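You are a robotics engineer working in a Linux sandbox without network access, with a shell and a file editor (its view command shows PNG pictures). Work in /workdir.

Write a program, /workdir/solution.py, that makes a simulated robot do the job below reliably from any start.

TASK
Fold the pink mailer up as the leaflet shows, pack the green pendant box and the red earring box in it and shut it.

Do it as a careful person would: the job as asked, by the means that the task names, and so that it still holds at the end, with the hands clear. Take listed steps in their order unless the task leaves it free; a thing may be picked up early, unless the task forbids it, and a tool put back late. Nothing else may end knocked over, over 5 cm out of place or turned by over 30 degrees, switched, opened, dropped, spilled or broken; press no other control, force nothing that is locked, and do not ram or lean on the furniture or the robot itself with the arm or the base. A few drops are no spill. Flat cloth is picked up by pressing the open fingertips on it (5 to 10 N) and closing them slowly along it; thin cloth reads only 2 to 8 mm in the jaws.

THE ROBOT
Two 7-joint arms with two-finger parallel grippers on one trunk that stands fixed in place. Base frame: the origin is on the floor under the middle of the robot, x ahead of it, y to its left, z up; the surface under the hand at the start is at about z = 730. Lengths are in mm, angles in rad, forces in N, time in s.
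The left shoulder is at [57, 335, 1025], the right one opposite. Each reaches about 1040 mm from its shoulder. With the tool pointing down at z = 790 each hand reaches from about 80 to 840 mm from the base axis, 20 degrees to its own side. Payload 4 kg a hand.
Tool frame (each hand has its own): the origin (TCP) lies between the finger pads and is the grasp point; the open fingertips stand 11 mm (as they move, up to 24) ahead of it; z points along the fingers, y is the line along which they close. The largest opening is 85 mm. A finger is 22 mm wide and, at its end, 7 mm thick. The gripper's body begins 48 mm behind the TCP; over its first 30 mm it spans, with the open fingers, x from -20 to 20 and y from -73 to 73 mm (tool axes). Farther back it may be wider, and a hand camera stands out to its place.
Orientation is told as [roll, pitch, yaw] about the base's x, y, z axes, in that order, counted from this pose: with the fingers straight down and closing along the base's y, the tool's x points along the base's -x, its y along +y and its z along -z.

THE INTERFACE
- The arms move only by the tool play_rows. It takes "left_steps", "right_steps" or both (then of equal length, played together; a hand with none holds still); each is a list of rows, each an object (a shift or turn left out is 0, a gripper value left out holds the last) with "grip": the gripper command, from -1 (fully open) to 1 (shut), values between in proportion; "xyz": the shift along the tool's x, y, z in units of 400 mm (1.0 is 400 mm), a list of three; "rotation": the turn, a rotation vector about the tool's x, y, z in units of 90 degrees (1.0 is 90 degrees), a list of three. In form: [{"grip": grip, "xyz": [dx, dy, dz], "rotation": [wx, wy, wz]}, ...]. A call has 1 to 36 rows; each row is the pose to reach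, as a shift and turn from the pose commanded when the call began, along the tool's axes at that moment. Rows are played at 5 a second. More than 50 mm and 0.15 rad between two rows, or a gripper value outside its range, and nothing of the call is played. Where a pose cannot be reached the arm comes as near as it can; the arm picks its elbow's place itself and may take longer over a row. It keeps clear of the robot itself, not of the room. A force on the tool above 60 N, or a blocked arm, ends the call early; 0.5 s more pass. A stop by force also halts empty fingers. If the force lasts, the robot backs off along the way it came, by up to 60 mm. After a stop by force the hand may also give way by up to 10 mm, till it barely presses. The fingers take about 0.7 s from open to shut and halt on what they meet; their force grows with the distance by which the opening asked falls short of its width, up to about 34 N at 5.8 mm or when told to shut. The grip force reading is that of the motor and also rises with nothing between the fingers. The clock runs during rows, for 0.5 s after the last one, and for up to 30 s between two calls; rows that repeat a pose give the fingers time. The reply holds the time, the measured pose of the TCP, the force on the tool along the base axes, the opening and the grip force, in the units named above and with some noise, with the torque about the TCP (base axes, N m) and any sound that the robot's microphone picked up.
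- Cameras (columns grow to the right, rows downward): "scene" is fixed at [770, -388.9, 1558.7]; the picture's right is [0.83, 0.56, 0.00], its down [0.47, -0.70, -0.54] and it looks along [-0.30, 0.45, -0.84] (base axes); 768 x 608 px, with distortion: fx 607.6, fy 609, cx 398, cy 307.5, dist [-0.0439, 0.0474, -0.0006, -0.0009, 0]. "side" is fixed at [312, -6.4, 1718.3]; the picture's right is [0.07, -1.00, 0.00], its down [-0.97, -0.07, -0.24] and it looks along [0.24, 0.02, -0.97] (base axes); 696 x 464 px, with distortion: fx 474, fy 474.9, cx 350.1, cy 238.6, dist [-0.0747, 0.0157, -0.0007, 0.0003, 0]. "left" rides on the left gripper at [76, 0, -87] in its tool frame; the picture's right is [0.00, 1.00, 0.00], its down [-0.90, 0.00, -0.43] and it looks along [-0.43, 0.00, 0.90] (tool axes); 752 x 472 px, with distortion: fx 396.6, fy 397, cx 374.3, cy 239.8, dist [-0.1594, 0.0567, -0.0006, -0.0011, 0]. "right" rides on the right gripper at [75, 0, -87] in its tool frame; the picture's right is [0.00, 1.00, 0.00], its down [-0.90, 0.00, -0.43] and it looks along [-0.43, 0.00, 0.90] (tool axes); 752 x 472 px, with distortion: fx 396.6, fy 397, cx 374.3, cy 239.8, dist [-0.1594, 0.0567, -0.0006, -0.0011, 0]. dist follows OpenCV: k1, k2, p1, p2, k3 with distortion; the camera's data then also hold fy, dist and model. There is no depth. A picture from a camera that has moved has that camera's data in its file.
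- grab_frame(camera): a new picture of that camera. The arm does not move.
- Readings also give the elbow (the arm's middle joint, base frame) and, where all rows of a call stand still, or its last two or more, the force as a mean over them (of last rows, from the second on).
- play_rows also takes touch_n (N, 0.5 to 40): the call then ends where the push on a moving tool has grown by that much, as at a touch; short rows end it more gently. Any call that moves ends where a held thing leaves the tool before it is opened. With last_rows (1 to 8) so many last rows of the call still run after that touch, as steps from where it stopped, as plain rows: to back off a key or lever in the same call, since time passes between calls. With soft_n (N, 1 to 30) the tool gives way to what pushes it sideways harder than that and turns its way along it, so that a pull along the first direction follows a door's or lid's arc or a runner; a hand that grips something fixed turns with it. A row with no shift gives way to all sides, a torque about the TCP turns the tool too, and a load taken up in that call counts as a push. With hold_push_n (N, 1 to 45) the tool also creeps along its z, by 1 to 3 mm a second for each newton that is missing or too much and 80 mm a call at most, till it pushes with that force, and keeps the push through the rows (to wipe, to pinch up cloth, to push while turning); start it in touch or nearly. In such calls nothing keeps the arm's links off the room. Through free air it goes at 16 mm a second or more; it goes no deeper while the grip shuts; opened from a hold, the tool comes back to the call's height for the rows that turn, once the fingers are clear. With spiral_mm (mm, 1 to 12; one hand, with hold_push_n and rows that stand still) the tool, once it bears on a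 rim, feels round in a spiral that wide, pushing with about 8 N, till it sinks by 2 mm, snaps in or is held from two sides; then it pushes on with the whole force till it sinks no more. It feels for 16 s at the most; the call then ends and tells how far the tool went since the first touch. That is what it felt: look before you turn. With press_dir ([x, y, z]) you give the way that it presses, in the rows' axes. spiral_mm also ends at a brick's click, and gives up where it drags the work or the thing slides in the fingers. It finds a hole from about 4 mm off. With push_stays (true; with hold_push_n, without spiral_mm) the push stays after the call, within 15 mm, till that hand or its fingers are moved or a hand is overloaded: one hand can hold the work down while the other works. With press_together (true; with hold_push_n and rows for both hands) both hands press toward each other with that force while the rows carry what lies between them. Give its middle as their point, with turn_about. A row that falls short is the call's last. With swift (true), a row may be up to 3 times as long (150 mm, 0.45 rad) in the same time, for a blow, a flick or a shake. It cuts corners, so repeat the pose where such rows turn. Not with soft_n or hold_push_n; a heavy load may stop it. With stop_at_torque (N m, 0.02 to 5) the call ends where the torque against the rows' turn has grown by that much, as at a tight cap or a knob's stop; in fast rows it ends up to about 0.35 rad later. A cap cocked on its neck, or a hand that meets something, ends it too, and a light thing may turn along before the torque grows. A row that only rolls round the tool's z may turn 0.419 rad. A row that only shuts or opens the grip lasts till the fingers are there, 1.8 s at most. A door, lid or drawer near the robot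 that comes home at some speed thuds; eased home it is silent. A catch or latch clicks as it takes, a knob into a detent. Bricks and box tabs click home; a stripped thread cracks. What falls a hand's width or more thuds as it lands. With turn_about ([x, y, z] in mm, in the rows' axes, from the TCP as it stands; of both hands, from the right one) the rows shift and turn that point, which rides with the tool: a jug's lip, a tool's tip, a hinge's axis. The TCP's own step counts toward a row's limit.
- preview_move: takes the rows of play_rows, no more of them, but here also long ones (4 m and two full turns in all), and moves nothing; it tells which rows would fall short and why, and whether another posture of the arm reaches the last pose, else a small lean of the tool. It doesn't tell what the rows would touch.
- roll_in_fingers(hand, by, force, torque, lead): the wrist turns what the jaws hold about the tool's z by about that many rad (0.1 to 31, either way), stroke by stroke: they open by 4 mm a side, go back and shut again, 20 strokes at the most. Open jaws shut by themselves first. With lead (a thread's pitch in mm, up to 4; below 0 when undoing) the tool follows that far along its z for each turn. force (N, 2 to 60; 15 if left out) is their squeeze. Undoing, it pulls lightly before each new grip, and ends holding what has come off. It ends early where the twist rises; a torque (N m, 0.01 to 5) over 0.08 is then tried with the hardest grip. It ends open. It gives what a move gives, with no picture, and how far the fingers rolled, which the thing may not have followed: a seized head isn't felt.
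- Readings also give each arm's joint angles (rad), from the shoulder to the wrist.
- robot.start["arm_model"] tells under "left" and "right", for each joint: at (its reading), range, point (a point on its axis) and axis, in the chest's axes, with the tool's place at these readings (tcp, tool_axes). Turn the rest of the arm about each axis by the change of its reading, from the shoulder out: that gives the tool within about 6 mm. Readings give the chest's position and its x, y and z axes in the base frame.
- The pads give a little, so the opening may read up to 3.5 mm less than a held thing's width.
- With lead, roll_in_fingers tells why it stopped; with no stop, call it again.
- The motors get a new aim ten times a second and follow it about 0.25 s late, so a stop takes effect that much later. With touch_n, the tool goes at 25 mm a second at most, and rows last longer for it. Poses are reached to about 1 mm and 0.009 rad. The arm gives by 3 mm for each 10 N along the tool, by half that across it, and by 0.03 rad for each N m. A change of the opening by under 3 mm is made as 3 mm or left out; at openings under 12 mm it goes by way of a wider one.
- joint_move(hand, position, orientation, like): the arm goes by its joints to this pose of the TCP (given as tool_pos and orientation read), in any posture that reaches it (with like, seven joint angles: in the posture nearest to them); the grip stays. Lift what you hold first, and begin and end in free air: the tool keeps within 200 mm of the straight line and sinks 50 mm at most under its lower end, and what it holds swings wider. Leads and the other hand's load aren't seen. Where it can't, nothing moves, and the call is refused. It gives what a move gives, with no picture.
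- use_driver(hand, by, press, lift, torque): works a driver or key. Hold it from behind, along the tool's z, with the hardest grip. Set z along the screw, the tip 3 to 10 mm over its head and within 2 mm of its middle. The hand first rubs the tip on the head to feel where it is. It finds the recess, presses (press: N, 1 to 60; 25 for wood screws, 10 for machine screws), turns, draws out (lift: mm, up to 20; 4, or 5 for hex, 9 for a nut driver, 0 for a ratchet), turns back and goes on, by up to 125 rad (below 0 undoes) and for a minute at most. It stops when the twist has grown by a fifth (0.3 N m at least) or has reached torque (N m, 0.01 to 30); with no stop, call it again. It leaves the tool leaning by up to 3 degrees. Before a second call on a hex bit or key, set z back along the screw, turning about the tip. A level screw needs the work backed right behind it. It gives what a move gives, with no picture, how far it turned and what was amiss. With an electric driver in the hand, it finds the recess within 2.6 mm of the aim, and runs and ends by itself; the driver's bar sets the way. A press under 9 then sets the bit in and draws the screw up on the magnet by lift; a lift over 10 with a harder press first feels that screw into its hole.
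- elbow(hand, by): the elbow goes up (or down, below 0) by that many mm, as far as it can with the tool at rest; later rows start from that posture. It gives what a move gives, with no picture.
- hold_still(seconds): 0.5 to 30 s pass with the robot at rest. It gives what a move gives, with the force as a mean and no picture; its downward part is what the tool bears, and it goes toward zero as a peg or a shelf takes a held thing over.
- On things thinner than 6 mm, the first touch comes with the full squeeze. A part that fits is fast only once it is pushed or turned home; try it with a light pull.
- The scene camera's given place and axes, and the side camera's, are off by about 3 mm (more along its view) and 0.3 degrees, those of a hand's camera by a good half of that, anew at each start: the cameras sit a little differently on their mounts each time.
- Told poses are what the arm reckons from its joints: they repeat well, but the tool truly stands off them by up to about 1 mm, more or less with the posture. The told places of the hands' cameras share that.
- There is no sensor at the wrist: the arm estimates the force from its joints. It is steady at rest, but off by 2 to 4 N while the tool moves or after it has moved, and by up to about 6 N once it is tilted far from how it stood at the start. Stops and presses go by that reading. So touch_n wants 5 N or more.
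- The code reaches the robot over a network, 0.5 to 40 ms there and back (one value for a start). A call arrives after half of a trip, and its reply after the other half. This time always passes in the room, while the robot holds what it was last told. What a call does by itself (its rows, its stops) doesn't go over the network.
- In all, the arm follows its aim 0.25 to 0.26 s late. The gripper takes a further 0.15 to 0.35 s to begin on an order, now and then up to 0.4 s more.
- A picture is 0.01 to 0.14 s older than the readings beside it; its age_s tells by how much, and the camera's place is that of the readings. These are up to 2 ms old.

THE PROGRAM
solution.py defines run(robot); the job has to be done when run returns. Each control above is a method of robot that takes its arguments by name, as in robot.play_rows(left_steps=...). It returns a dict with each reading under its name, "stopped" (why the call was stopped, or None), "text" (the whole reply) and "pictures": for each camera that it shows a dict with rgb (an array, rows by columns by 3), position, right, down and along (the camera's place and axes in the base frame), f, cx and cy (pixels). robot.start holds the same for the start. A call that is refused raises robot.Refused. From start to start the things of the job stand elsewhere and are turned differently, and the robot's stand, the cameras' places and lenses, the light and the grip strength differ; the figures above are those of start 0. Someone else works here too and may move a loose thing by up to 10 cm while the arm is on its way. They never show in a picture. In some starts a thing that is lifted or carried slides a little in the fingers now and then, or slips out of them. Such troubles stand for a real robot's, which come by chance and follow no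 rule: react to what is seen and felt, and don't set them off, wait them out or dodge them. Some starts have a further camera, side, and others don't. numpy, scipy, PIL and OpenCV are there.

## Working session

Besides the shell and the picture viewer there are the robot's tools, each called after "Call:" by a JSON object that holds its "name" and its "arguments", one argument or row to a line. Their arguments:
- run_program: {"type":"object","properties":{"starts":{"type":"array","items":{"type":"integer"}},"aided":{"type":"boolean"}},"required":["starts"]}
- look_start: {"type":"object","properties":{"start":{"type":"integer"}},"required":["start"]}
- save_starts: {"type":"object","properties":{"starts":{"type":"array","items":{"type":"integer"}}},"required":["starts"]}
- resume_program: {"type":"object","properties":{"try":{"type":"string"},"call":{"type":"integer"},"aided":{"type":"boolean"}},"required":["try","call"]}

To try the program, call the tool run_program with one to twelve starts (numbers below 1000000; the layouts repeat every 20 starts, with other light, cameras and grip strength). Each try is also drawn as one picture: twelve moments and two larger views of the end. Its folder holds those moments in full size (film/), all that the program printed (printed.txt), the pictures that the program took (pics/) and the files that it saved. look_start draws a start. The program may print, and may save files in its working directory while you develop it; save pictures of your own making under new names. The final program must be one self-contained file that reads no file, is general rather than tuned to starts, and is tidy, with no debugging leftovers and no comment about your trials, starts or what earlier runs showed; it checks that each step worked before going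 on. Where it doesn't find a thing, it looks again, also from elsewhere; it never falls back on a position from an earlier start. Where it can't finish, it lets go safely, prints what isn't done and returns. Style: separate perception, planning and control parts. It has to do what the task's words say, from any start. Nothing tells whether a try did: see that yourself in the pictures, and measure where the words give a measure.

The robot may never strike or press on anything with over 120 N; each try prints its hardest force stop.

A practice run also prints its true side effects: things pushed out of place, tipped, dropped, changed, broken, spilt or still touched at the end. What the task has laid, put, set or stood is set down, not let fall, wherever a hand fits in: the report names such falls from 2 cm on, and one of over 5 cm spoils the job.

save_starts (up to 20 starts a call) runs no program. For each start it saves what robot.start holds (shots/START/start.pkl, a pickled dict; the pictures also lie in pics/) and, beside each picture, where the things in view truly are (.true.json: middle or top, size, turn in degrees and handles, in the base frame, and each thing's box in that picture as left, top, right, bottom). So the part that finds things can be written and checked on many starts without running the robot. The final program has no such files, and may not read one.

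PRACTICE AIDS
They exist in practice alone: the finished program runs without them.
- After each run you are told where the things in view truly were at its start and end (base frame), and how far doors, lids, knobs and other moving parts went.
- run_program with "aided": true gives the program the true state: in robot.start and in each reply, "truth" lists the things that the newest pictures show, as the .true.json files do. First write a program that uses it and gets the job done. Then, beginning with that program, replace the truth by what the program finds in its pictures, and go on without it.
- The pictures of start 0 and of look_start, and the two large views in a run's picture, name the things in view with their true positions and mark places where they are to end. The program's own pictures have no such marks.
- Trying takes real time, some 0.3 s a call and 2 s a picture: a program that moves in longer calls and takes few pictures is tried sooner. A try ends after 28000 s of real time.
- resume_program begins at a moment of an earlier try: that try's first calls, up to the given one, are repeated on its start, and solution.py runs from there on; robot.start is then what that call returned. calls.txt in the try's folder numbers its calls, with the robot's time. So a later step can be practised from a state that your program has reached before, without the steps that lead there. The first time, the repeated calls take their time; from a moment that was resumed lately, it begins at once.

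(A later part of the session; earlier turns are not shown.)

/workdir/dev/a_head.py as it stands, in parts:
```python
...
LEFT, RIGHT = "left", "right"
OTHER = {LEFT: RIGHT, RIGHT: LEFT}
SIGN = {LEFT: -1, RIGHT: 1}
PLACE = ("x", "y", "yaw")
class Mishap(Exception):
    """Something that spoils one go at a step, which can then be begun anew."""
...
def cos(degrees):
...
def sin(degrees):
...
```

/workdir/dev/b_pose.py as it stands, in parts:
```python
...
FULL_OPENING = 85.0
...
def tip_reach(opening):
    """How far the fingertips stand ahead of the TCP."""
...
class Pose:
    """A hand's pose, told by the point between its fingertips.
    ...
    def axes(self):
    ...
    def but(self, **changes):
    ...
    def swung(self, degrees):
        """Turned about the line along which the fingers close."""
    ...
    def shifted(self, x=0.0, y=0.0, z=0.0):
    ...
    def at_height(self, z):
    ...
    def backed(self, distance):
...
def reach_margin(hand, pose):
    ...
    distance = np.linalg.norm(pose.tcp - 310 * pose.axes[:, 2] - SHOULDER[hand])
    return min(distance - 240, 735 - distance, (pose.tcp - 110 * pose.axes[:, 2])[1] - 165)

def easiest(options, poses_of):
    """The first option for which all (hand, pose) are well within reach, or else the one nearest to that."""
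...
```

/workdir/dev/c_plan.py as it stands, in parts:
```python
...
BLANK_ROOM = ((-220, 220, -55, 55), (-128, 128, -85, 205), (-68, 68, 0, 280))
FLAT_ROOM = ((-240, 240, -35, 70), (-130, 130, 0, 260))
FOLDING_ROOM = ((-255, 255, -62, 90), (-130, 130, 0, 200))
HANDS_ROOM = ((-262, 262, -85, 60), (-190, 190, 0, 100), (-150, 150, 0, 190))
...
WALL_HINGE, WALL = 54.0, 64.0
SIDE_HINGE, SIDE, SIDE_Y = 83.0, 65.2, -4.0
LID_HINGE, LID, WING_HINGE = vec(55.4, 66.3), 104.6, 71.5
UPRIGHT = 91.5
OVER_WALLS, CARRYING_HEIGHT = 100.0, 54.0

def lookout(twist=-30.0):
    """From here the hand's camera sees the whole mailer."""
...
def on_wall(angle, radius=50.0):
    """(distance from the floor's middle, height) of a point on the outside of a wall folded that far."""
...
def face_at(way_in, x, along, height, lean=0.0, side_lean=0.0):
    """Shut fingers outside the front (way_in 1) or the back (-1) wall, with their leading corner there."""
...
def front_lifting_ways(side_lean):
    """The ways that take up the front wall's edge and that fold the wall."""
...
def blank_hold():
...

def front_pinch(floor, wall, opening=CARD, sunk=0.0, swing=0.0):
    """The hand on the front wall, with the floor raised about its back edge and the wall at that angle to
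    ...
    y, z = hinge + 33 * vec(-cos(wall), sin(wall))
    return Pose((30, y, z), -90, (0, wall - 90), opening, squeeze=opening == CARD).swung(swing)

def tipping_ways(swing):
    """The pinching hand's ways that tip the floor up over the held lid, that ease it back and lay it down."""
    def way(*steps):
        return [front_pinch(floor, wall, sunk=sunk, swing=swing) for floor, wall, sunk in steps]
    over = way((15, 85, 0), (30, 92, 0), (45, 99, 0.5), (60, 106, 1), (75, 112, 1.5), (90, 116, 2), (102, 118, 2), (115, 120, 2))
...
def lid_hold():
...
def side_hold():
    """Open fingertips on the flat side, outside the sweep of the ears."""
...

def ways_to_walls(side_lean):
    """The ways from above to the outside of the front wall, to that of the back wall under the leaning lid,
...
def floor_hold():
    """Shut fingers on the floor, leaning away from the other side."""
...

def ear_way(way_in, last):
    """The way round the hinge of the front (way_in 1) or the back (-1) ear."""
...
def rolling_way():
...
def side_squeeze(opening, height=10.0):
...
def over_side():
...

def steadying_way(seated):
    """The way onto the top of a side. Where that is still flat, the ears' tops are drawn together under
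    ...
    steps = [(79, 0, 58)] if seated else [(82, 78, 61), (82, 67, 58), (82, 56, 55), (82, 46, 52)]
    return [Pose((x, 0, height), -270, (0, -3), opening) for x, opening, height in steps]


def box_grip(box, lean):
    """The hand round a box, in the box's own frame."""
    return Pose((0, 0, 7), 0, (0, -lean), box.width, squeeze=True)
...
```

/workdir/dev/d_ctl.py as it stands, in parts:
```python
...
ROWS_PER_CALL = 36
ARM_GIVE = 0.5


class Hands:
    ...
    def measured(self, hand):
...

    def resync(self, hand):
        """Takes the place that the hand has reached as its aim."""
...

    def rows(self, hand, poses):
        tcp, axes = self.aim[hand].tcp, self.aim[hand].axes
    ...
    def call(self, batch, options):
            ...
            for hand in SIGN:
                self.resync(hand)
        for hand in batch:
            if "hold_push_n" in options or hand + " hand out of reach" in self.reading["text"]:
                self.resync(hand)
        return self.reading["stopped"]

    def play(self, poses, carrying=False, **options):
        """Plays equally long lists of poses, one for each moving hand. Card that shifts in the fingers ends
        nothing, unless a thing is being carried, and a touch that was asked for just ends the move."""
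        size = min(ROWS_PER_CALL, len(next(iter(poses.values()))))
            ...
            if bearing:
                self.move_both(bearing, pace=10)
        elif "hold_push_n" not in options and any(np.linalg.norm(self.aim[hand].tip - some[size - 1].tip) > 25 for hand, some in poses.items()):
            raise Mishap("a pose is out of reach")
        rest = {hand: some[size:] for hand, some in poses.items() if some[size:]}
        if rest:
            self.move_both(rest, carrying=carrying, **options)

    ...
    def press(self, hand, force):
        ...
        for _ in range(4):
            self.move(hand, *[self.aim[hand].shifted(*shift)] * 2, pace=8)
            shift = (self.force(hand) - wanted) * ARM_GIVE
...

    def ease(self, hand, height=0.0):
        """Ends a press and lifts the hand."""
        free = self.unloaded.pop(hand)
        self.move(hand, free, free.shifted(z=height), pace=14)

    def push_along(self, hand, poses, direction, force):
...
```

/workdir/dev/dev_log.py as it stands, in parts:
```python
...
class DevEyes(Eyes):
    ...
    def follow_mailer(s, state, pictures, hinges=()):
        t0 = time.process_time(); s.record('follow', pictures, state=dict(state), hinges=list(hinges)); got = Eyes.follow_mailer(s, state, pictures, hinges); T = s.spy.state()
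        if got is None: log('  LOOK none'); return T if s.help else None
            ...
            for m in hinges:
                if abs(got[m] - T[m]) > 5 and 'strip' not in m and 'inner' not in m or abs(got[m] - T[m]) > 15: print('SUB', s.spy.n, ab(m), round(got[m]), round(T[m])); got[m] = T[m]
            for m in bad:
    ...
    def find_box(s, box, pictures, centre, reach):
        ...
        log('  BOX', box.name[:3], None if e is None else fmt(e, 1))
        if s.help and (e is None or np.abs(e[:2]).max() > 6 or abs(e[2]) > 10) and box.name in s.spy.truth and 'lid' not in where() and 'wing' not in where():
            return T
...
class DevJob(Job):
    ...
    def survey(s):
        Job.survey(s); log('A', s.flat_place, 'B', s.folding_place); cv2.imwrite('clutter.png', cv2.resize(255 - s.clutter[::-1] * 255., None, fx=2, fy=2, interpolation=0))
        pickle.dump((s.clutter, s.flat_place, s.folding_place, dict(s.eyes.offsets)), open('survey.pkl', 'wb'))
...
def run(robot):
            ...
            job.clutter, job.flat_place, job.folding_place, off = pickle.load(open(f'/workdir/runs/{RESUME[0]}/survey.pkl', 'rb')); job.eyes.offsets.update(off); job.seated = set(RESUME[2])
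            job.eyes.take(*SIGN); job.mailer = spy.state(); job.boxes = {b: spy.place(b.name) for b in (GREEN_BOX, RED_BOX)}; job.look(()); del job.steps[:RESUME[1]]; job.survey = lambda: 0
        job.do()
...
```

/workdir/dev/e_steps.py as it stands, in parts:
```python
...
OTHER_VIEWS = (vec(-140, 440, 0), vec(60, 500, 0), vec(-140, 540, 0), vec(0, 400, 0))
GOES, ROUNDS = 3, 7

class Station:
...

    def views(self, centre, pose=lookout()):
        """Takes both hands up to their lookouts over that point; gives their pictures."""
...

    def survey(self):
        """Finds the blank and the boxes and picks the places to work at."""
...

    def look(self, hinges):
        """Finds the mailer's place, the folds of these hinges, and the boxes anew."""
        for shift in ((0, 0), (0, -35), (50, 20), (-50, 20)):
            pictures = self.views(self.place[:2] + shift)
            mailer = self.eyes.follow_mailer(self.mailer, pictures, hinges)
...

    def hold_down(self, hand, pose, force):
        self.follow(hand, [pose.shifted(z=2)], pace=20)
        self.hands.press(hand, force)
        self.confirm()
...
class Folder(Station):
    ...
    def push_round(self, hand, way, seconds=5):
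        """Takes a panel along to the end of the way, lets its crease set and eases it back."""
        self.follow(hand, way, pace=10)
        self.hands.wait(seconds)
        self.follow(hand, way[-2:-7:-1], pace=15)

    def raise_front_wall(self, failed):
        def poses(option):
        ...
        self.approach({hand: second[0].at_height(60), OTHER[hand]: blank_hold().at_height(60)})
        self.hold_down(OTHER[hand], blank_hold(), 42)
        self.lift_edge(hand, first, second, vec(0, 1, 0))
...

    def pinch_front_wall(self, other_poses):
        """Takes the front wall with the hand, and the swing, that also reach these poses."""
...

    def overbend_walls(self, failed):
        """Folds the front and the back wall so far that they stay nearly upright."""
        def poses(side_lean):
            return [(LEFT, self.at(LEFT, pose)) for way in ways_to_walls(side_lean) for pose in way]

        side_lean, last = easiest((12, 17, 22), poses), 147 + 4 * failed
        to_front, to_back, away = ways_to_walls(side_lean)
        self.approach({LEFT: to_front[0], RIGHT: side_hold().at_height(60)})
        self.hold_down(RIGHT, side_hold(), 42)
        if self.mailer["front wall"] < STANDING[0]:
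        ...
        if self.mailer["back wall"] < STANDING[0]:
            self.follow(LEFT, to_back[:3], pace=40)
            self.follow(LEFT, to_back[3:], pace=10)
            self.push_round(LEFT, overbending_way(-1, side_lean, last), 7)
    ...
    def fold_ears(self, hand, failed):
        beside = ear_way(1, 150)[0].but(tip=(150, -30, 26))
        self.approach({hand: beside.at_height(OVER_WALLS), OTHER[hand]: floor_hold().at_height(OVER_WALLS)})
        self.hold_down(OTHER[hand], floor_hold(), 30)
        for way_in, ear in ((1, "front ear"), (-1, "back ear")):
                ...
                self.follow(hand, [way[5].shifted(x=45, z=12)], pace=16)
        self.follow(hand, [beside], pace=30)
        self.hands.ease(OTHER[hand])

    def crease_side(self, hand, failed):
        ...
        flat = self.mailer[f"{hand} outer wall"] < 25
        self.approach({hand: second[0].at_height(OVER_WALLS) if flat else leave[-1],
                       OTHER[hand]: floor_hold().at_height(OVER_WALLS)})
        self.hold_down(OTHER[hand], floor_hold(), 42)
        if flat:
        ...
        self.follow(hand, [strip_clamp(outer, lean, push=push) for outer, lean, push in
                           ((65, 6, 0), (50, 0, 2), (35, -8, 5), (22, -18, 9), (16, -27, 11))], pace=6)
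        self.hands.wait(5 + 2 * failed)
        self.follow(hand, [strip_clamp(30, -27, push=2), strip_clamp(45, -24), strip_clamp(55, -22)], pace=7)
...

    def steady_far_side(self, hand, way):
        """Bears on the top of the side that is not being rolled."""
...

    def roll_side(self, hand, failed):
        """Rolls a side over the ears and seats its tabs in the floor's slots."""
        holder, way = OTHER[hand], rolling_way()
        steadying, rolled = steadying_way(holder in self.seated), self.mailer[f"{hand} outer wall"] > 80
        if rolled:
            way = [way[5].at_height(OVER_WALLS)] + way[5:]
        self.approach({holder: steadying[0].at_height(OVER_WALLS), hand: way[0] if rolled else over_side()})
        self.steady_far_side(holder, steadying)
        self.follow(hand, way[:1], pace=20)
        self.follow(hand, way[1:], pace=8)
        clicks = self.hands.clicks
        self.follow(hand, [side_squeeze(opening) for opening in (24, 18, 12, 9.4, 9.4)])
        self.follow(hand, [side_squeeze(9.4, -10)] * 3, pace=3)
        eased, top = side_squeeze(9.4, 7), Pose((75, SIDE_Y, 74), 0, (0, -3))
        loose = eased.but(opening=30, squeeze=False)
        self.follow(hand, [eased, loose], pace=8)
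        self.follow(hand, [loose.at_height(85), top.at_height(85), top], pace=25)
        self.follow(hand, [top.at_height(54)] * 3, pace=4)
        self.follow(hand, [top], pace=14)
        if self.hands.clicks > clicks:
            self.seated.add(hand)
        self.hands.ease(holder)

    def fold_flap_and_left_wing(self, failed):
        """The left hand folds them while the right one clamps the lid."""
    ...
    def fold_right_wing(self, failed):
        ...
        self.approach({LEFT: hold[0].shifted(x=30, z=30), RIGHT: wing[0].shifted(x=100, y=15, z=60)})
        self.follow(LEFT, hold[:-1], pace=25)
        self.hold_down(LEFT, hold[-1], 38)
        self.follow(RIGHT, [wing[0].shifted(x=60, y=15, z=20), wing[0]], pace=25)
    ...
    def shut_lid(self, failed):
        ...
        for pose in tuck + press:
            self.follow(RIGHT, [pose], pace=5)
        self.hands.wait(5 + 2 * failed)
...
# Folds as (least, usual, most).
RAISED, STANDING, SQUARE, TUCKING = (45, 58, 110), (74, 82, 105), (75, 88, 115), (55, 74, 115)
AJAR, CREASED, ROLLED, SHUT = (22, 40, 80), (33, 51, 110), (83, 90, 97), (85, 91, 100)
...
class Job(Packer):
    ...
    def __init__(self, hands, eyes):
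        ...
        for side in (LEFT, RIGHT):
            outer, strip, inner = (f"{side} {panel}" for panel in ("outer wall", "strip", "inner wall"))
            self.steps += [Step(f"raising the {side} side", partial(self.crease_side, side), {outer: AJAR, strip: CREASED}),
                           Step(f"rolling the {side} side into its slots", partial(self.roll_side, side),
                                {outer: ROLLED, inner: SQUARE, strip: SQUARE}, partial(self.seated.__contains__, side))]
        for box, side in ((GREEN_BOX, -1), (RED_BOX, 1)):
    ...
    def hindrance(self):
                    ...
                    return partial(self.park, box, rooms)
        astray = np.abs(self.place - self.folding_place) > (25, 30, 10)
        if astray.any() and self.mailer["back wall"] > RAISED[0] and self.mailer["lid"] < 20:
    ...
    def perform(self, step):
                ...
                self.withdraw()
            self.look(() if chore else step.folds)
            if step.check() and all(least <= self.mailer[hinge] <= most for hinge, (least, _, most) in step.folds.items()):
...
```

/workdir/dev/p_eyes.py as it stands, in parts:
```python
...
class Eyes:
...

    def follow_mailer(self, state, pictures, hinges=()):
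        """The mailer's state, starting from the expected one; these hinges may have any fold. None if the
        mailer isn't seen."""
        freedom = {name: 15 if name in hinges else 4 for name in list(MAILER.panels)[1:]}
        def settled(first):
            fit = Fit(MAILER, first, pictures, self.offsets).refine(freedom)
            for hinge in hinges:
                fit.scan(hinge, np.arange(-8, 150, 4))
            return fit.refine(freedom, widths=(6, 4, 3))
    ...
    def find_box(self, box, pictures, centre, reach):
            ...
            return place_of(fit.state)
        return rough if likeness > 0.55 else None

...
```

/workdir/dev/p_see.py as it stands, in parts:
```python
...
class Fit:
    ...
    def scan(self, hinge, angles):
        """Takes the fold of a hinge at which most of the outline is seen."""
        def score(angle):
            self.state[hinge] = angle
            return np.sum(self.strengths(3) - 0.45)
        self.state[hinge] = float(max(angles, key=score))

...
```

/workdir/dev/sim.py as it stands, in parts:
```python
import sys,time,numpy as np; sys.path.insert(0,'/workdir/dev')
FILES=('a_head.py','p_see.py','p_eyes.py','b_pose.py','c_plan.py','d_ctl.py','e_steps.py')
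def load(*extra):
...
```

```bash
cd /workdir/dev; cp -r . /tmp/dev_047 2>/dev/null; python3 - <<'E'
def edit(fn, *pairs):
    s=open(fn).read()
    for a,b in pairs:
        if isinstance(a,tuple):
            i=s.index(a[0]); j=s.index(a[1],i+1); s=s[:i]+b+s[j:]
        else:
            assert s.count(a)==1,(fn,s.count(a),a); s=s.replace(a,b)
    open(fn,'w').write(s)
edit('p_see.py',('''        """Takes the fold of a hinge at which most of the outline is seen."""
        def score(angle):
            self.state[hinge] = angle
            return np.sum(self.strengths(3) - 0.45)
''','''        """Takes the fold of a hinge at which most of the outline is seen; in doubt, the nearest one."""
        def score(angle):
            self.state[hinge] = angle
            return np.sum(self.strengths(3) - 0.45) - 0.02 * abs(angle - expected)

        expected = self.state[hinge]
'''))
edit('p_eyes.py',('''    def follow_mailer(self, state, pictures, hinges=()):
        """The mailer's state, starting from the expected one; these hinges may have any fold. None if the
        mailer isn't seen."""''','''    def follow_mailer(self, state, pictures, hinges):
        """The mailer's state, starting from the expected one; these hinges may have any fold up to the one
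        given for each. None if the mailer isn't seen."""'''),
('''            for hinge in hinges:
                fit.scan(hinge, np.arange(-8, 150, 4))''','''            for hinge, most in hinges.items():
                fit.scan(hinge, np.arange(-8, most, 4))'''),
("return rough if likeness > 0.55 else None","return rough if likeness > 0.55 and len(fit.pictures) < len(pictures) else None"))
edit('b_pose.py',("[1] - 165)","[1] - 185)"))
edit('c_plan.py',("FLAT_ROOM = ((-240, 240, -35, 70)","FLAT_ROOM = ((-240, 240, 0, 70)"),("FOLDING_ROOM = ((-255, 255, -62, 90)","FOLDING_ROOM = ((-255, 255, -32, 90)"),
(("def ways_to_walls","def ear_way"),'''def behind_flap(wall, side_lean):
    """The fingers behind the end of the lid's flap, which lies in line with the back wall at that angle."""
    lean, (along, height) = np.interp(wall, (60, 96), (-10, 32)), on_wall(wall, 226)
    inward = 24 * min(sin(lean) / cos(lean), cos(wall) / sin(wall))
    return face_at(-1, -45, along - inward, height - 24, lean, side_lean)


def ways_to_walls(side_lean, back_wall):
    """The ways from above to the outside of the front wall, to behind the leaning lid, from there down to
    the back wall, and out again. The lid is set upright by its end, so that nothing catches its edge."""
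    def way(way_in, *steps):
        return [face_at(way_in, -45, *step, side_lean=side_lean) for step in steps]
    arc = [behind_flap(wall, side_lean) for wall in np.linspace(back_wall - 9, 96, 7)]
    return (way(1, (120, OVER_WALLS), (120, 30)),
            way(-1, (-50, 255)) + [arc[0].at_height(255), arc[0]],
            arc + way(-1, (44, 110, 32)),
            way(-1, (90, 60, 28), (130, 80, 25), (165, 200, 0)) + [Pose((140, 110, 265), -180, (26, -10))])


def floor_hold_way():
    """The way of shut fingers onto the floor. They lean away from the other side and keep off the lid."""
    return [Pose((36, y, z), -270, (14, -1)) for y, z in ((-24, OVER_WALLS), (-24, 40), (-7, 4))]


def squaring_way():
    """The way under the wing to the end of the back wall, which is pushed upright."""
    return [Pose((x, y, z), 0, (48, 14)) for x, y, z in ((155, 94, 30), (70, 94, 40), (70, 61, 40))]


'''),
(("def steadying_way","def box_grip"),'''def wall_hold():
    """The hand on the upright front wall, leaning away from the other side."""
    return Pose((36, -WALL_HINGE, 34), -270, (15, 0), CARD, squeeze=True)


'''),
("def front_pinch(floor, wall, opening=CARD, sunk=0.0, swing=0.0):","def front_pinch(floor, wall, swing, sunk=0.0):"),
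("(0, wall - 90), opening, squeeze=opening == CARD).swung(swing)","(0, wall - 90), CARD, squeeze=True).swung(swing)"),
("front_pinch(floor, wall, sunk=sunk, swing=swing) for","front_pinch(floor, wall, swing, sunk) for"),
("opening)\n\n\n\ndef shutting","opening)\n\n\ndef shutting"))
edit('d_ctl.py',("ARM_GIVE = 0.5\n","ARM_GIVE = 0.5\nLIGHT_TOUCH = 28.0\n"),
(("    def resync","    def rows"),'''    def reached(self, hand):
        """The hand's aim, moved to where the hand is."""
        aim, real = self.aim[hand], self.measured(hand)
        tip = real.tcp + real.axes[:, 2] * tip_reach(aim.opening)
        return real.but(tip=tip, opening=aim.opening, squeeze=aim.squeeze)

    def resync(self, hand):
        self.aim[hand] = self.reached(hand)

    def settle(self):
        """With both hands in free air, makes up for any offset that they have from their aims."""
        goals = dict(self.aim)
        for hand, goal in goals.items():
            real = self.reached(hand)
            if np.linalg.norm(real.tip - goal.tip) > 2 or np.abs(real.axes - goal.axes).max() > sin(1):
                self.resync(hand)
        if any(self.aim[hand] is not goal for hand, goal in goals.items()):
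            self.move_both({hand: [goal] for hand, goal in goals.items()})

'''),
('''    def play(self, poses, carrying=False, **options):
        """Plays equally long lists of poses, one for each moving hand. Card that shifts in the fingers ends
        nothing, unless a thing is being carried, and a touch that was asked for just ends the move."""''',
'''    def play(self, poses, carrying=False, firm=False, **options):
        """Plays equally long lists of poses, one for each moving hand. Card that shifts in the fingers ends
        nothing, unless a thing is being carried, and a touch that was asked for just ends the move. Only
        a firm move may end with more than a light touch."""'''),
('''                self.move_both(bearing, pace=10)
''','''                self.move_both(bearing, pace=10, firm=True)
'''),
('''        rest = {hand: some[size:]''','''        if not firm and any(np.linalg.norm(self.force(hand)) > LIGHT_TOUCH for hand in poses):
            raise Mishap("a hand met something")
        rest = {hand: some[size:]'''),
("self.move_both(rest, carrying=carrying, **options)","self.move_both(rest, carrying=carrying, firm=firm, **options)"),
("* 2, pace=8)","* 2, pace=8, firm=True)"),
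('''    def ease(self, hand, height=0.0):
        """Ends a press and lifts the hand."""
        free = self.unloaded.pop(hand)
        self.move(hand, free, free.shifted(z=height), pace=14)
''','''    def drag(self, hand, distance):
        """Takes a pressing hand away from the robot."""
        self.unloaded[hand] = self.unloaded[hand].shifted(y=distance)
        self.move(hand, self.aim[hand].shifted(y=distance), pace=8, firm=True)

    def ease(self, hand):
        """Ends a press."""
        self.move(hand, *[self.unloaded.pop(hand)] * 2, pace=14)
'''),
('''        self.resync(hand)
        if self.aim[hand].squeeze and self.opening(hand) > 30:
            self.move(hand, self.aim[hand].at_height(3), touch_n=5)
        pose = self.aim[hand]
        free = pose.but(opening=min(pose.opening + 14, FULL_OPENING), squeeze=False) if pose.squeeze else pose
''','''        self.move(hand, self.reached(hand), pace=15, firm=True)
        if self.aim[hand].squeeze and self.opening(hand) > 30:
            self.move(hand, self.aim[hand].at_height(3), touch_n=5, firm=True)
        pose = self.aim[hand]
        free = pose.but(opening=min(self.opening(hand) + 14, FULL_OPENING), squeeze=False) if pose.squeeze else pose
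'''))
edit('e_steps.py',
(("    def views(","    def survey"),'''    def views(self, centre, pose=lookout(), stagger=0.0):
        """Takes both hands up to their lookouts over that point; gives their pictures. With the left one
        nearer to the robot by some stagger, no wall is seen edge-on by both."""
        ways = {}
        for hand in SIGN:
            y = max(centre[1], NEAREST_VIEW) - stagger * (hand == LEFT)
            start, goal = self.hands.aim[hand], self.at(hand, pose, (centre[0], y, 0))
            ways[hand] = [start.at_height(max(start.tip[2], OVER_WALLS)), goal.but(twist=start.twist, opening=start.opening),
                          goal.but(twist=start.twist), goal]
        self.hands.move_both(ways)
        self.hands.settle()
        return self.eyes.take(*SIGN)

'''),
("GOES, ROUNDS = 3, 7","NEAREST_VIEW, NEAREST_EDGE = 380.0, 228.0\nGOES, ROUNDS = 3, 9"),
('''    def look(self, hinges):
        """Finds the mailer's place, the folds of these hinges, and the boxes anew."""''','''    def look(self, hinges):
        """Finds the mailer's place, the folds of these hinges (each with its greatest one), and the boxes anew."""'''),
("pictures = self.views(self.place[:2] + shift)","pictures = self.views(self.place[:2] + shift, stagger=70)"),
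('''    def hold_down(self, hand, pose, force):
        self.follow(hand, [pose.shifted(z=2)], pace=20)
''','''    def hold_down(self, hand, way, force):
        self.follow(hand, way[:-1] + [way[-1].shifted(z=2)], pace=20)
'''),
('''        self.follow(hand, way, pace=10)
        self.hands.wait(seconds)''','''        self.follow(hand, way, pace=10, firm=True)
        self.hands.wait(seconds)'''),
('''    def raise_front_wall(self, failed):''','''    def room_in_front(self):
        """How much farther from the robot the flat blank lies than a hand needs to take up its front edge."""
        return min(self.at(hand, front_lifting_ways(0)[1][0]).tip[1] for hand in SIGN) - NEAREST_EDGE

    def drag_away(self):
        """Drags the flat blank away from the robot. It follows the fingers about half of the way."""
        self.approach({RIGHT: blank_hold().at_height(60)})
        self.hold_down(RIGHT, [blank_hold()], 20)
        self.hands.drag(RIGHT, min(2 * (12 - self.room_in_front()), 110))
        self.hands.ease(RIGHT)

    def raise_front_wall(self, failed):'''),
("self.hold_down(OTHER[hand], blank_hold(), 42)","self.hold_down(OTHER[hand], [blank_hold()], 42)"),
(("    def pinch_front_wall","    def overbend_walls"),'''    def pinch_front_wall(self, hand, pinch, other_goals=()):
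        wide = pinch.but(opening=60, squeeze=False).shifted(y=-8, z=4)
        self.approach({hand: wide.backed(75), **dict(other_goals)})
        self.follow(hand, [wide] + [pinch.but(opening=30, squeeze=False)] * 2 + [pinch] * 5, pace=20)
        if self.hands.opening(hand) < 1:
            raise Mishap("the fingers missed the front wall")
        self.mailer["front wall"] = 90 + pinch.lean[1]
        self.confirm()

    def release_front_wall(self, hand, pinch):
        free = pinch.but(opening=60, squeeze=False).shifted(y=-6, z=4)
        self.follow(hand, [pinch] + [free] * 4 + [free.backed(60)], pace=20)

    def choose_pinch(self, other_poses=lambda hand, swing: []):
        """The hand, its swing and its pose for sliding the mailer, such that these poses are reached too."""
        def poses(option):
            hand, swing = option
            return [(hand, self.at(hand, front_pinch(0, wall, swing), place))
                    for place in (self.place, self.folding_place)] + other_poses(hand, swing)

        wall = np.clip(self.mailer["front wall"], 78, 90)
        hand, swing = easiest([(hand, swing) for swing in (0, 15, 30) for hand in SIGN], poses)
        return hand, swing, front_pinch(0, wall, swing)

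    def slide(self, hand, pinch, goal):
        way = [self.at(hand, pinch.shifted(z=4), place) for place in np.linspace(self.place, goal, 7)]
        self.hands.move(hand, *way, self.at(hand, pinch, goal), pace=12, turning=3)
        self.mailer.update(zip(PLACE, goal))

    def slide_back(self):
        hand, _, pinch = self.choose_pinch()
        self.pinch_front_wall(hand, pinch)
        self.slide(hand, pinch, self.folding_place)
        self.release_front_wall(hand, pinch)

    def raise_back_wall(self, failed):
        """Tips the floor over by the front wall while the other hand keeps the lid on the table."""
        def poses(hand, swing):
            way = [front_pinch(0, 78, swing)] + tipping_ways(swing)[0]
            return [(hand, self.at(hand, pose, self.flat_place)) for pose in way] + [(OTHER[hand], self.at(OTHER[hand], hold, self.flat_place))]

        hold = lid_hold()
        hand, swing, pinch = self.choose_pinch(poses)
        holder, (over, back, down) = OTHER[hand], tipping_ways(swing)
        self.pinch_front_wall(hand, pinch)
        self.slide(hand, pinch, self.flat_place)
        self.turn_to({holder: self.at(holder, hold.at_height(OVER_WALLS))})
        self.hold_down(holder, [hold], 20)
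        self.follow(hand, over, pace=12)
        self.hands.wait(5 + 3 * failed)
        self.follow(hand, back, pace=14)
        self.hands.ease(holder)
        self.follow(holder, [hold.shifted(x=20, z=25), hold.shifted(x=150, z=50)], pace=25)
        self.follow(hand, down, pace=14)
        self.slide(hand, down[-1], self.folding_place)
        self.release_front_wall(hand, front_pinch(0, 72, swing))
        self.hands.move(holder, self.hands.aim[holder].at_height(220))

'''),
("for way in ways_to_walls(side_lean) for pose in way]","for way in ways_to_walls(side_lean, self.mailer[\"back wall\"]) for pose in way]"),
('''147 + 4 * failed
        to_front, to_back, away = ways_to_walls(side_lean)''','''OVERBEND + 3 * failed
        to_front, to_lid, to_back, away = ways_to_walls(side_lean, self.mailer["back wall"])'''),
("self.hold_down(RIGHT, side_hold(), 42)","self.hold_down(RIGHT, [side_hold()], 42)"),
('''            self.follow(LEFT, to_back[:3], pace=40)
            self.follow(LEFT, to_back[3:], pace=10)''','''            self.follow(LEFT, to_lid, pace=40)
            self.follow(LEFT, to_back, pace=12)'''),
('''        self.approach({hand: beside.at_height(OVER_WALLS), OTHER[hand]: floor_hold().at_height(OVER_WALLS)})
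        self.hold_down(OTHER[hand], floor_hold(), 30)''','''        self.approach({hand: beside.at_height(OVER_WALLS), OTHER[hand]: floor_hold_way()[0]})
        self.hold_down(OTHER[hand], floor_hold_way(), 36)'''),
('''        self.follow(hand, [beside], pace=30)
''','''        if self.mailer[f"{OTHER[hand]} back ear"] > SQUARE[0]:
            way = squaring_way()
            self.follow(hand, way[:2], pace=25)
            self.follow(hand, way[2:] * 4, pace=5)
            self.follow(hand, way[1::-1], pace=20)
        self.follow(hand, [beside], pace=30)
'''),
('''        self.approach({hand: second[0].at_height(OVER_WALLS) if flat else leave[-1],
                       OTHER[hand]: floor_hold().at_height(OVER_WALLS)})
        self.hold_down(OTHER[hand], floor_hold(), 42)''','''        self.approach({hand: second[0].at_height(OVER_WALLS) if flat else leave[-1], OTHER[hand]: floor_hold_way()[0]})
        self.hold_down(OTHER[hand], floor_hold_way(), 42)'''),
("(16, -27, 11))], pace=6)\n","(16, -27, 11))], pace=6, firm=True)\n        self.mailer[f\"{hand} strip\"] = 52\n"),
(("    def steady_far_side","    def fold_flap"),'''    def roll_side(self, hand, failed):
        """Rolls a side over the ears and seats its tabs in the floor's slots."""
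        way, rolled = rolling_way(), self.mailer[f"{hand} outer wall"] > 80
        if rolled:
            way = [way[5].at_height(OVER_WALLS)] + way[5:]
        self.pinch_front_wall(OTHER[hand], wall_hold(), {hand: way[0] if rolled else over_side()})
        self.follow(hand, way[:1], pace=20)
        self.follow(hand, way[1:], pace=8)
        clicks = self.hands.clicks
        self.follow(hand, [side_squeeze(opening) for opening in (24, 18, 12, 9.4, 9.4)])
        self.follow(hand, [side_squeeze(9.4, -10)] * 3, pace=3, firm=True)
        eased, top = side_squeeze(9.4, 7), Pose((75, SIDE_Y, 74), 0, (0, -3))
        loose = eased.but(opening=30, squeeze=False)
        self.follow(hand, [eased, loose], pace=8)
        self.follow(hand, [loose.at_height(85)], pace=25)
        if self.hands.clicks > clicks:
            self.seated.add(hand)
            self.mailer[f"{hand} strip"] = 92
            self.follow(hand, [top.at_height(85), top], pace=25)
            self.follow(hand, [top.at_height(54)] * 3, pace=4, firm=True)
            self.follow(hand, [top], pace=14)
        self.release_front_wall(OTHER[hand], wall_hold())

'''),
('''        self.follow(LEFT, hold[:-1], pace=25)
        self.hold_down(LEFT, hold[-1], 38)''','''        self.hold_down(LEFT, hold, 38)'''),
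("            self.follow(RIGHT, [pose], pace=5)","            self.follow(RIGHT, [pose], pace=5, firm=True)"),
(("RAISED, STANDING","Step = "),'''RAISED, STANDING, SQUARE, TUCKING = (45, 58, 100), (76, 88, 104), (74, 88, 110), (55, 74, 110)
AJAR, ROLLED, SHUT = (22, 40, 80), (82, 90, 98), (85, 91, 100)
BENT, TURNED_IN = (-20, 14, 120), (-20, 87, 120)
'''),
('''            outer, strip, inner = (f"{side} {panel}" for panel in ("outer wall", "strip", "inner wall"))''','''            outer, inner = f"{side} outer wall", f"{side} inner wall"'''),
("{outer: AJAR, strip: CREASED}","{outer: AJAR, inner: BENT}"),("{outer: ROLLED, inner: SQUARE, strip: SQUARE}","{outer: ROLLED, inner: TURNED_IN}"),
('''        astray = np.abs(self.place - self.folding_place) > (25, 30, 10)''','''        if self.mailer["front wall"] < RAISED[0] and self.mailer["back wall"] < RAISED[0] and self.room_in_front() < 0:
            return self.drag_away
        astray = np.abs(self.place - self.folding_place) > (12, 15, 5)'''),
("self.look(() if chore else step.folds)","self.look({} if chore else {hinge: most for hinge, (_, _, most) in step.folds.items()})"))
edit('c_plan.py',("UPRIGHT = 91.5\n","UPRIGHT, OVERBEND = 91.5, 157.0\n"))
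edit('dev_log.py',("hinges=()):","hinges):"),("hinges=list(hinges))","hinges=dict(hinges))"),("job.look(())","job.look({})"),
("and 'strip' not in m and 'inner' not in m or abs(got[m] - T[m]) > 15:","and 'inner' not in m and abs(got[m] - T[m]) > 9:"),
("cv2.resize(255 - s.clutter[::-1] * 255., None,","cv2.resize((255 - s.clutter[::-1] * 255.).astype(np.uint8), None,"),
("e is None or np.abs(e[:2]).max() > 6 or abs(e[2]) > 10) and","e is None or np.abs(e[:2]).max() > 6 or abs(e[2]) > 10) and False and"))
E
cat dry.py | cut -c1-250 | head -60; cat dry.sh
```

```text
"""kinematic dry run over the layouts: reach, joint limits, clearances"""
from sim import *
import pickle,geo,inspect
from scipy.spatial.transform import Rotation as Rot
G=load(); globals().update(G)
L=pickle.load(open('layouts.pkl','rb')); TB=TO_BENCH; ZT=vec(0,0,730)
def tp(t): return vec(-t['centre'][1],t['centre'][0],(t['yaw']+270)%360-180)
SHIRT=pickle.load(open('shirts.pkl','rb'))
def where():
    return '/'.join(f'{f.function}:{f.lineno}' for f in inspect.stack(0)[::-1] if f.filename=='sol' and f.function not in('do','perform','call','play','move','move_both','follow','run'))
class Fake:
    class Refused(Exception): pass
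    def __init__(s,i):
        s.i=i; s.warn={}; s.t=0; s.n=0; st=pickle.load(open(f'../shots/{i}/start.pkl','rb')); s.arm={h:geo.Arm(h,i) for h in SIGN}; s.w={h:85. for h in SIGN}; s.held=3
        s.cmd={h:(from_base(st[h+'_tool_pos']),DOWN) for h in SIGN}; s.start=s.read(); s.sx,s.sy=SHIRT[i]
    def read(s):
        r={'stopped':None,'text':'','pictures':{}}
        for h,(p,R) in s.cmd.items(): r[h+'_tool_pos']=TB.T@(p+ZT); r[h+'_orientation']=Rot.from_matrix(TB.T@R@geo.R0).as_euler('xyz'); r[h+'_width']=s.w[h]; r[h+'_ft_force']=np.zeros(3); r[h+'_joint angles']=s.arm[h].q
        return r
    def note(s,k,v,low=True):
        k=(k,s.wh)
        if k not in s.warn or (v<s.warn[k])==low: s.warn[k]=round(float(v),2)
    def play_rows(s,left_steps=None,right_steps=None,**kw):
        S={h:v for h,v in(('left',left_steps),('right',right_steps)) if v}; c0=dict(s.cmd); s.wh=where(); s.t+=.5; s.n+=1
        for i in range(len(list(S.values())[0])):
            s.t+=.2
            for h,v in S.items():
                p,R=c0[h]; g=(p+R@np.array(v[i]['xyz'])*400,R@Rot.from_rotvec(np.array(v[i]['rotation'])*np.pi/2).as_matrix())
                s.w[h]=(1-v[i]['grip'])*42.5 if v[i]['grip']<1 else (s.w[h] if 'pick' not in s.wh and 'pack' in s.wh or 'park' in s.wh and 'pick' not in s.wh else s.held)
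                dp=np.linalg.norm(g[0]-s.cmd[h][0]); rv=Rot.from_matrix(g[1].T@s.cmd[h][1]).as_rotvec(); da=np.linalg.norm(rv)
                if dp>50 or da>(.419 if dp<.01 and abs(rv[2])>.9999*da else .15): s.note('ROW',max(dp/50,da/.15),False)
                s.cmd[h]=g; a=s.arm[h]; e,mg=a.ik(TB.T@(g[0]+ZT),TB.T@g[1])
                if e>1: s.note(h[0]+' IK',e,False)
                if mg.min()<.03: s.note(f'{h[0]} j{mg.argmin()+1}',mg.min())
                d=np.linalg.norm(a.P[5]-a.P[1])
                if d>725: s.note(h[0]+' stretch',d,False)
            if i%2: continue
            W={h:geo.world_pts((*s.cmd[h],5*round(s.w[h]/5)))[0][::7] for h in SIGN}
            if np.linalg.norm(s.cmd['left'][0]-s.cmd['right'][0])<330:
                g=geo.cKDTree(W['left']).query(W['right'],distance_upper_bound=40)[0].min()
                if g<18: s.note('hands',g)
            for h in S:
                P=W[h]; bx=lambda x0,x1,y0,y1,z0,z1:np.linalg.norm(np.maximum(np.maximum(vec(x0,y0,z0)-P,P-vec(x1,y1,z1)),0),axis=1).min()
                e=s.sy-215; k=P[:,2]<275
                for n,g in(('plate',bx(-400,400,-100,130,150,166)),('tray',bx(s.sx-925,s.sx-659,s.sy-183,s.sy+217,0,40)),('shirt',bx(s.sx-88,s.sx+88,s.sy-85,s.sy+85,0,40)),
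                           ('leaflet',((e+461+P[k,2]*.362-P[k,1])*.94).min() if k.any() else 99)):
                    if g<20: s.note(h[0]+' '+n,g)
        return s.read()
    def hold_still(s,seconds): s.t+=seconds; return s.read()
class DryHands(Hands):
    def press(s,hand,force): s.unloaded[hand]=s.aim[hand]; s.robot.t+=3
    def push_along(s,hand,poses,d,f): s.play({hand:poses})
    def call(s,b,o):
        s.clicks+=1
        for h,p in b.items():
            if p[-1].squeeze: s.robot.held=p[-1].opening
            else: s.robot.held=0
        r=Hands.call(s,b,o)
        for h,p in b.items(): s.robot.w[h]=p[-1].opening
        s.reading=s.robot.read(); return r
(python3 dry.py 0 1 2 3 4 5 6 7 8 9 > /tmp/d1.txt 2>&1 & python3 dry.py 10 11 12 13 14 15 16 17 18 19 > /tmp/d2.txt 2>&1; wait); cat /tmp/d1.txt /tmp/d2.txt | sed "s/array(//g; s/pinch_front_wall//g; s/[()']//g" | cut -c1-150
```

```bash
cd /workdir/dev && ls -la && wc -l a_head.py p_see.py p_eyes.py b_pose.py c_plan.py d_ctl.py e_steps.py dev_log.py dry.py && cat mkd.sh dry.sh
```

```text
total 376
drwxr-xr-x 3 agent agent  4096 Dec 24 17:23 .
drwxr-xr-x 9 agent agent  4096 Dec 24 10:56 ..
-rw-r--r-- 1 agent agent  1923 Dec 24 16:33 a_head.py
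-rw-r--r-- 1 agent agent  1933 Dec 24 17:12 ana.py
-rw-r--r-- 1 agent agent  3852 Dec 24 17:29 b_pose.py
-rw-r--r-- 1 agent agent  1552 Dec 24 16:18 c1.py
-rw-r--r-- 1 agent agent  1409 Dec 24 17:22 c2.py
-rw-r--r-- 1 agent agent   982 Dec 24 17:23 c3.py
-rw-r--r-- 1 agent agent   772 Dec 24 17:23 c4.py
-rw-r--r-- 1 agent agent 14761 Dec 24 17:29 c_plan.py
-rw-r--r-- 1 agent agent  1476 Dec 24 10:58 cam.py
-rw-r--r-- 1 agent agent  8200 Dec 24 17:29 d_ctl.py
-rw-r--r-- 1 agent agent  1388 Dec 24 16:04 dev_job.py
-rw-r--r-- 1 agent agent  8080 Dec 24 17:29 dev_log.py
-rw-r--r-- 1 agent agent  2156 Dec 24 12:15 dev_truth.py
-rw-r--r-- 1 agent agent  5251 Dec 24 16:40 dry.py
-rw-r--r-- 1 agent agent   226 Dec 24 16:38 dry.sh
-rw-r--r-- 1 agent agent   971 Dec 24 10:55 e1.py
-rw-r--r-- 1 agent agent  1385 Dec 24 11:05 e2.py
-rw-r--r-- 1 agent agent  2298 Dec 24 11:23 e3.py
-rw-r--r-- 1 agent agent   997 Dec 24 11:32 e4.py
-rw-r--r-- 1 agent agent  1984 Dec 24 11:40 e5.py
-rw-r--r-- 1 agent agent   688 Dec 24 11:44 e6.py
-rw-r--r-- 1 agent agent 26640 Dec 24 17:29 e_steps.py
-rw-r--r-- 1 agent agent   974 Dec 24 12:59 fitc.py
-rw-r--r-- 1 agent agent  5165 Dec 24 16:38 geo.py
-rw-r--r-- 1 agent agent  1104 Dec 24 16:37 k1.py
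-rw-r--r-- 1 agent agent 73960 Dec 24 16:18 layouts.pkl
-rw-r--r-- 1 agent agent  4243 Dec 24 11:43 lib0.py
-rwxr-xr-x 1 agent agent   104 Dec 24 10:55 mk.sh
-rwxr-xr-x 1 agent agent   111 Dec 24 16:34 mkd.sh
-rw-r--r-- 1 agent agent  3046 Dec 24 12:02 model.py
drwxr-xr-x 2 agent agent  4096 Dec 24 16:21 old
-rw-r--r-- 1 agent agent  4490 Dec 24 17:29 p_eyes.py
-rw-r--r-- 1 agent agent 16373 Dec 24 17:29 p_see.py
-rw-r--r-- 1 agent agent 12995 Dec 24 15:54 replica.py
-rw-r--r-- 1 agent agent   214 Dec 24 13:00 s1.py
-rw-r--r-- 1 agent agent   196 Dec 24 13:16 s2.py
-rw-r--r-- 1 agent agent   889 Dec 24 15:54 s3.py
-rw-r--r-- 1 agent agent   418 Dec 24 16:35 shirts.pkl
-rw-r--r-- 1 agent agent   283 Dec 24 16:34 sim.py
-rw-r--r-- 1 agent agent   933 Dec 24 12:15 t1.py
-rw-r--r-- 1 agent agent   228 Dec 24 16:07 t10.py
-rw-r--r-- 1 agent agent   218 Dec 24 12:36 t2.py
-rw-r--r-- 1 agent agent   836 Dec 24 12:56 t3.py
-rw-r--r-- 1 agent agent   373 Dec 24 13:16 t4.py
-rw-r--r-- 1 agent agent   983 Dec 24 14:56 t5.py
-rw-r--r-- 1 agent agent   923 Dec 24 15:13 t6.py
-rw-r--r-- 1 agent agent   535 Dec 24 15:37 t7.py
-rw-r--r-- 1 agent agent   113 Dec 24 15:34 t8.py
-rw-r--r-- 1 agent agent   641 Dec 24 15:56 t9.py
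-rw-r--r-- 1 agent agent  1844 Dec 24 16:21 v1.py
   70 a_head.py
  283 p_see.py
   82 p_eyes.py
   99 b_pose.py
  310 c_plan.py
  161 d_ctl.py
  503 e_steps.py
  111 dev_log.py
   88 dry.py
 1707 total
#!/bin/bash
cd /workdir/dev; ./mk.sh a_head.py p_see.py p_eyes.py b_pose.py c_plan.py d_ctl.py e_steps.py "$@"
(python3 dry.py 0 1 2 3 4 5 6 7 8 9 > /tmp/d1.txt 2>&1 & python3 dry.py 10 11 12 13 14 15 16 17 18 19 > /tmp/d2.txt 2>&1; wait); cat /tmp/d1.txt /tmp/d2.txt | sed "s/array(//g; s/pinch_front_wall//g; s/[()']//g" | cut -c1-150
```

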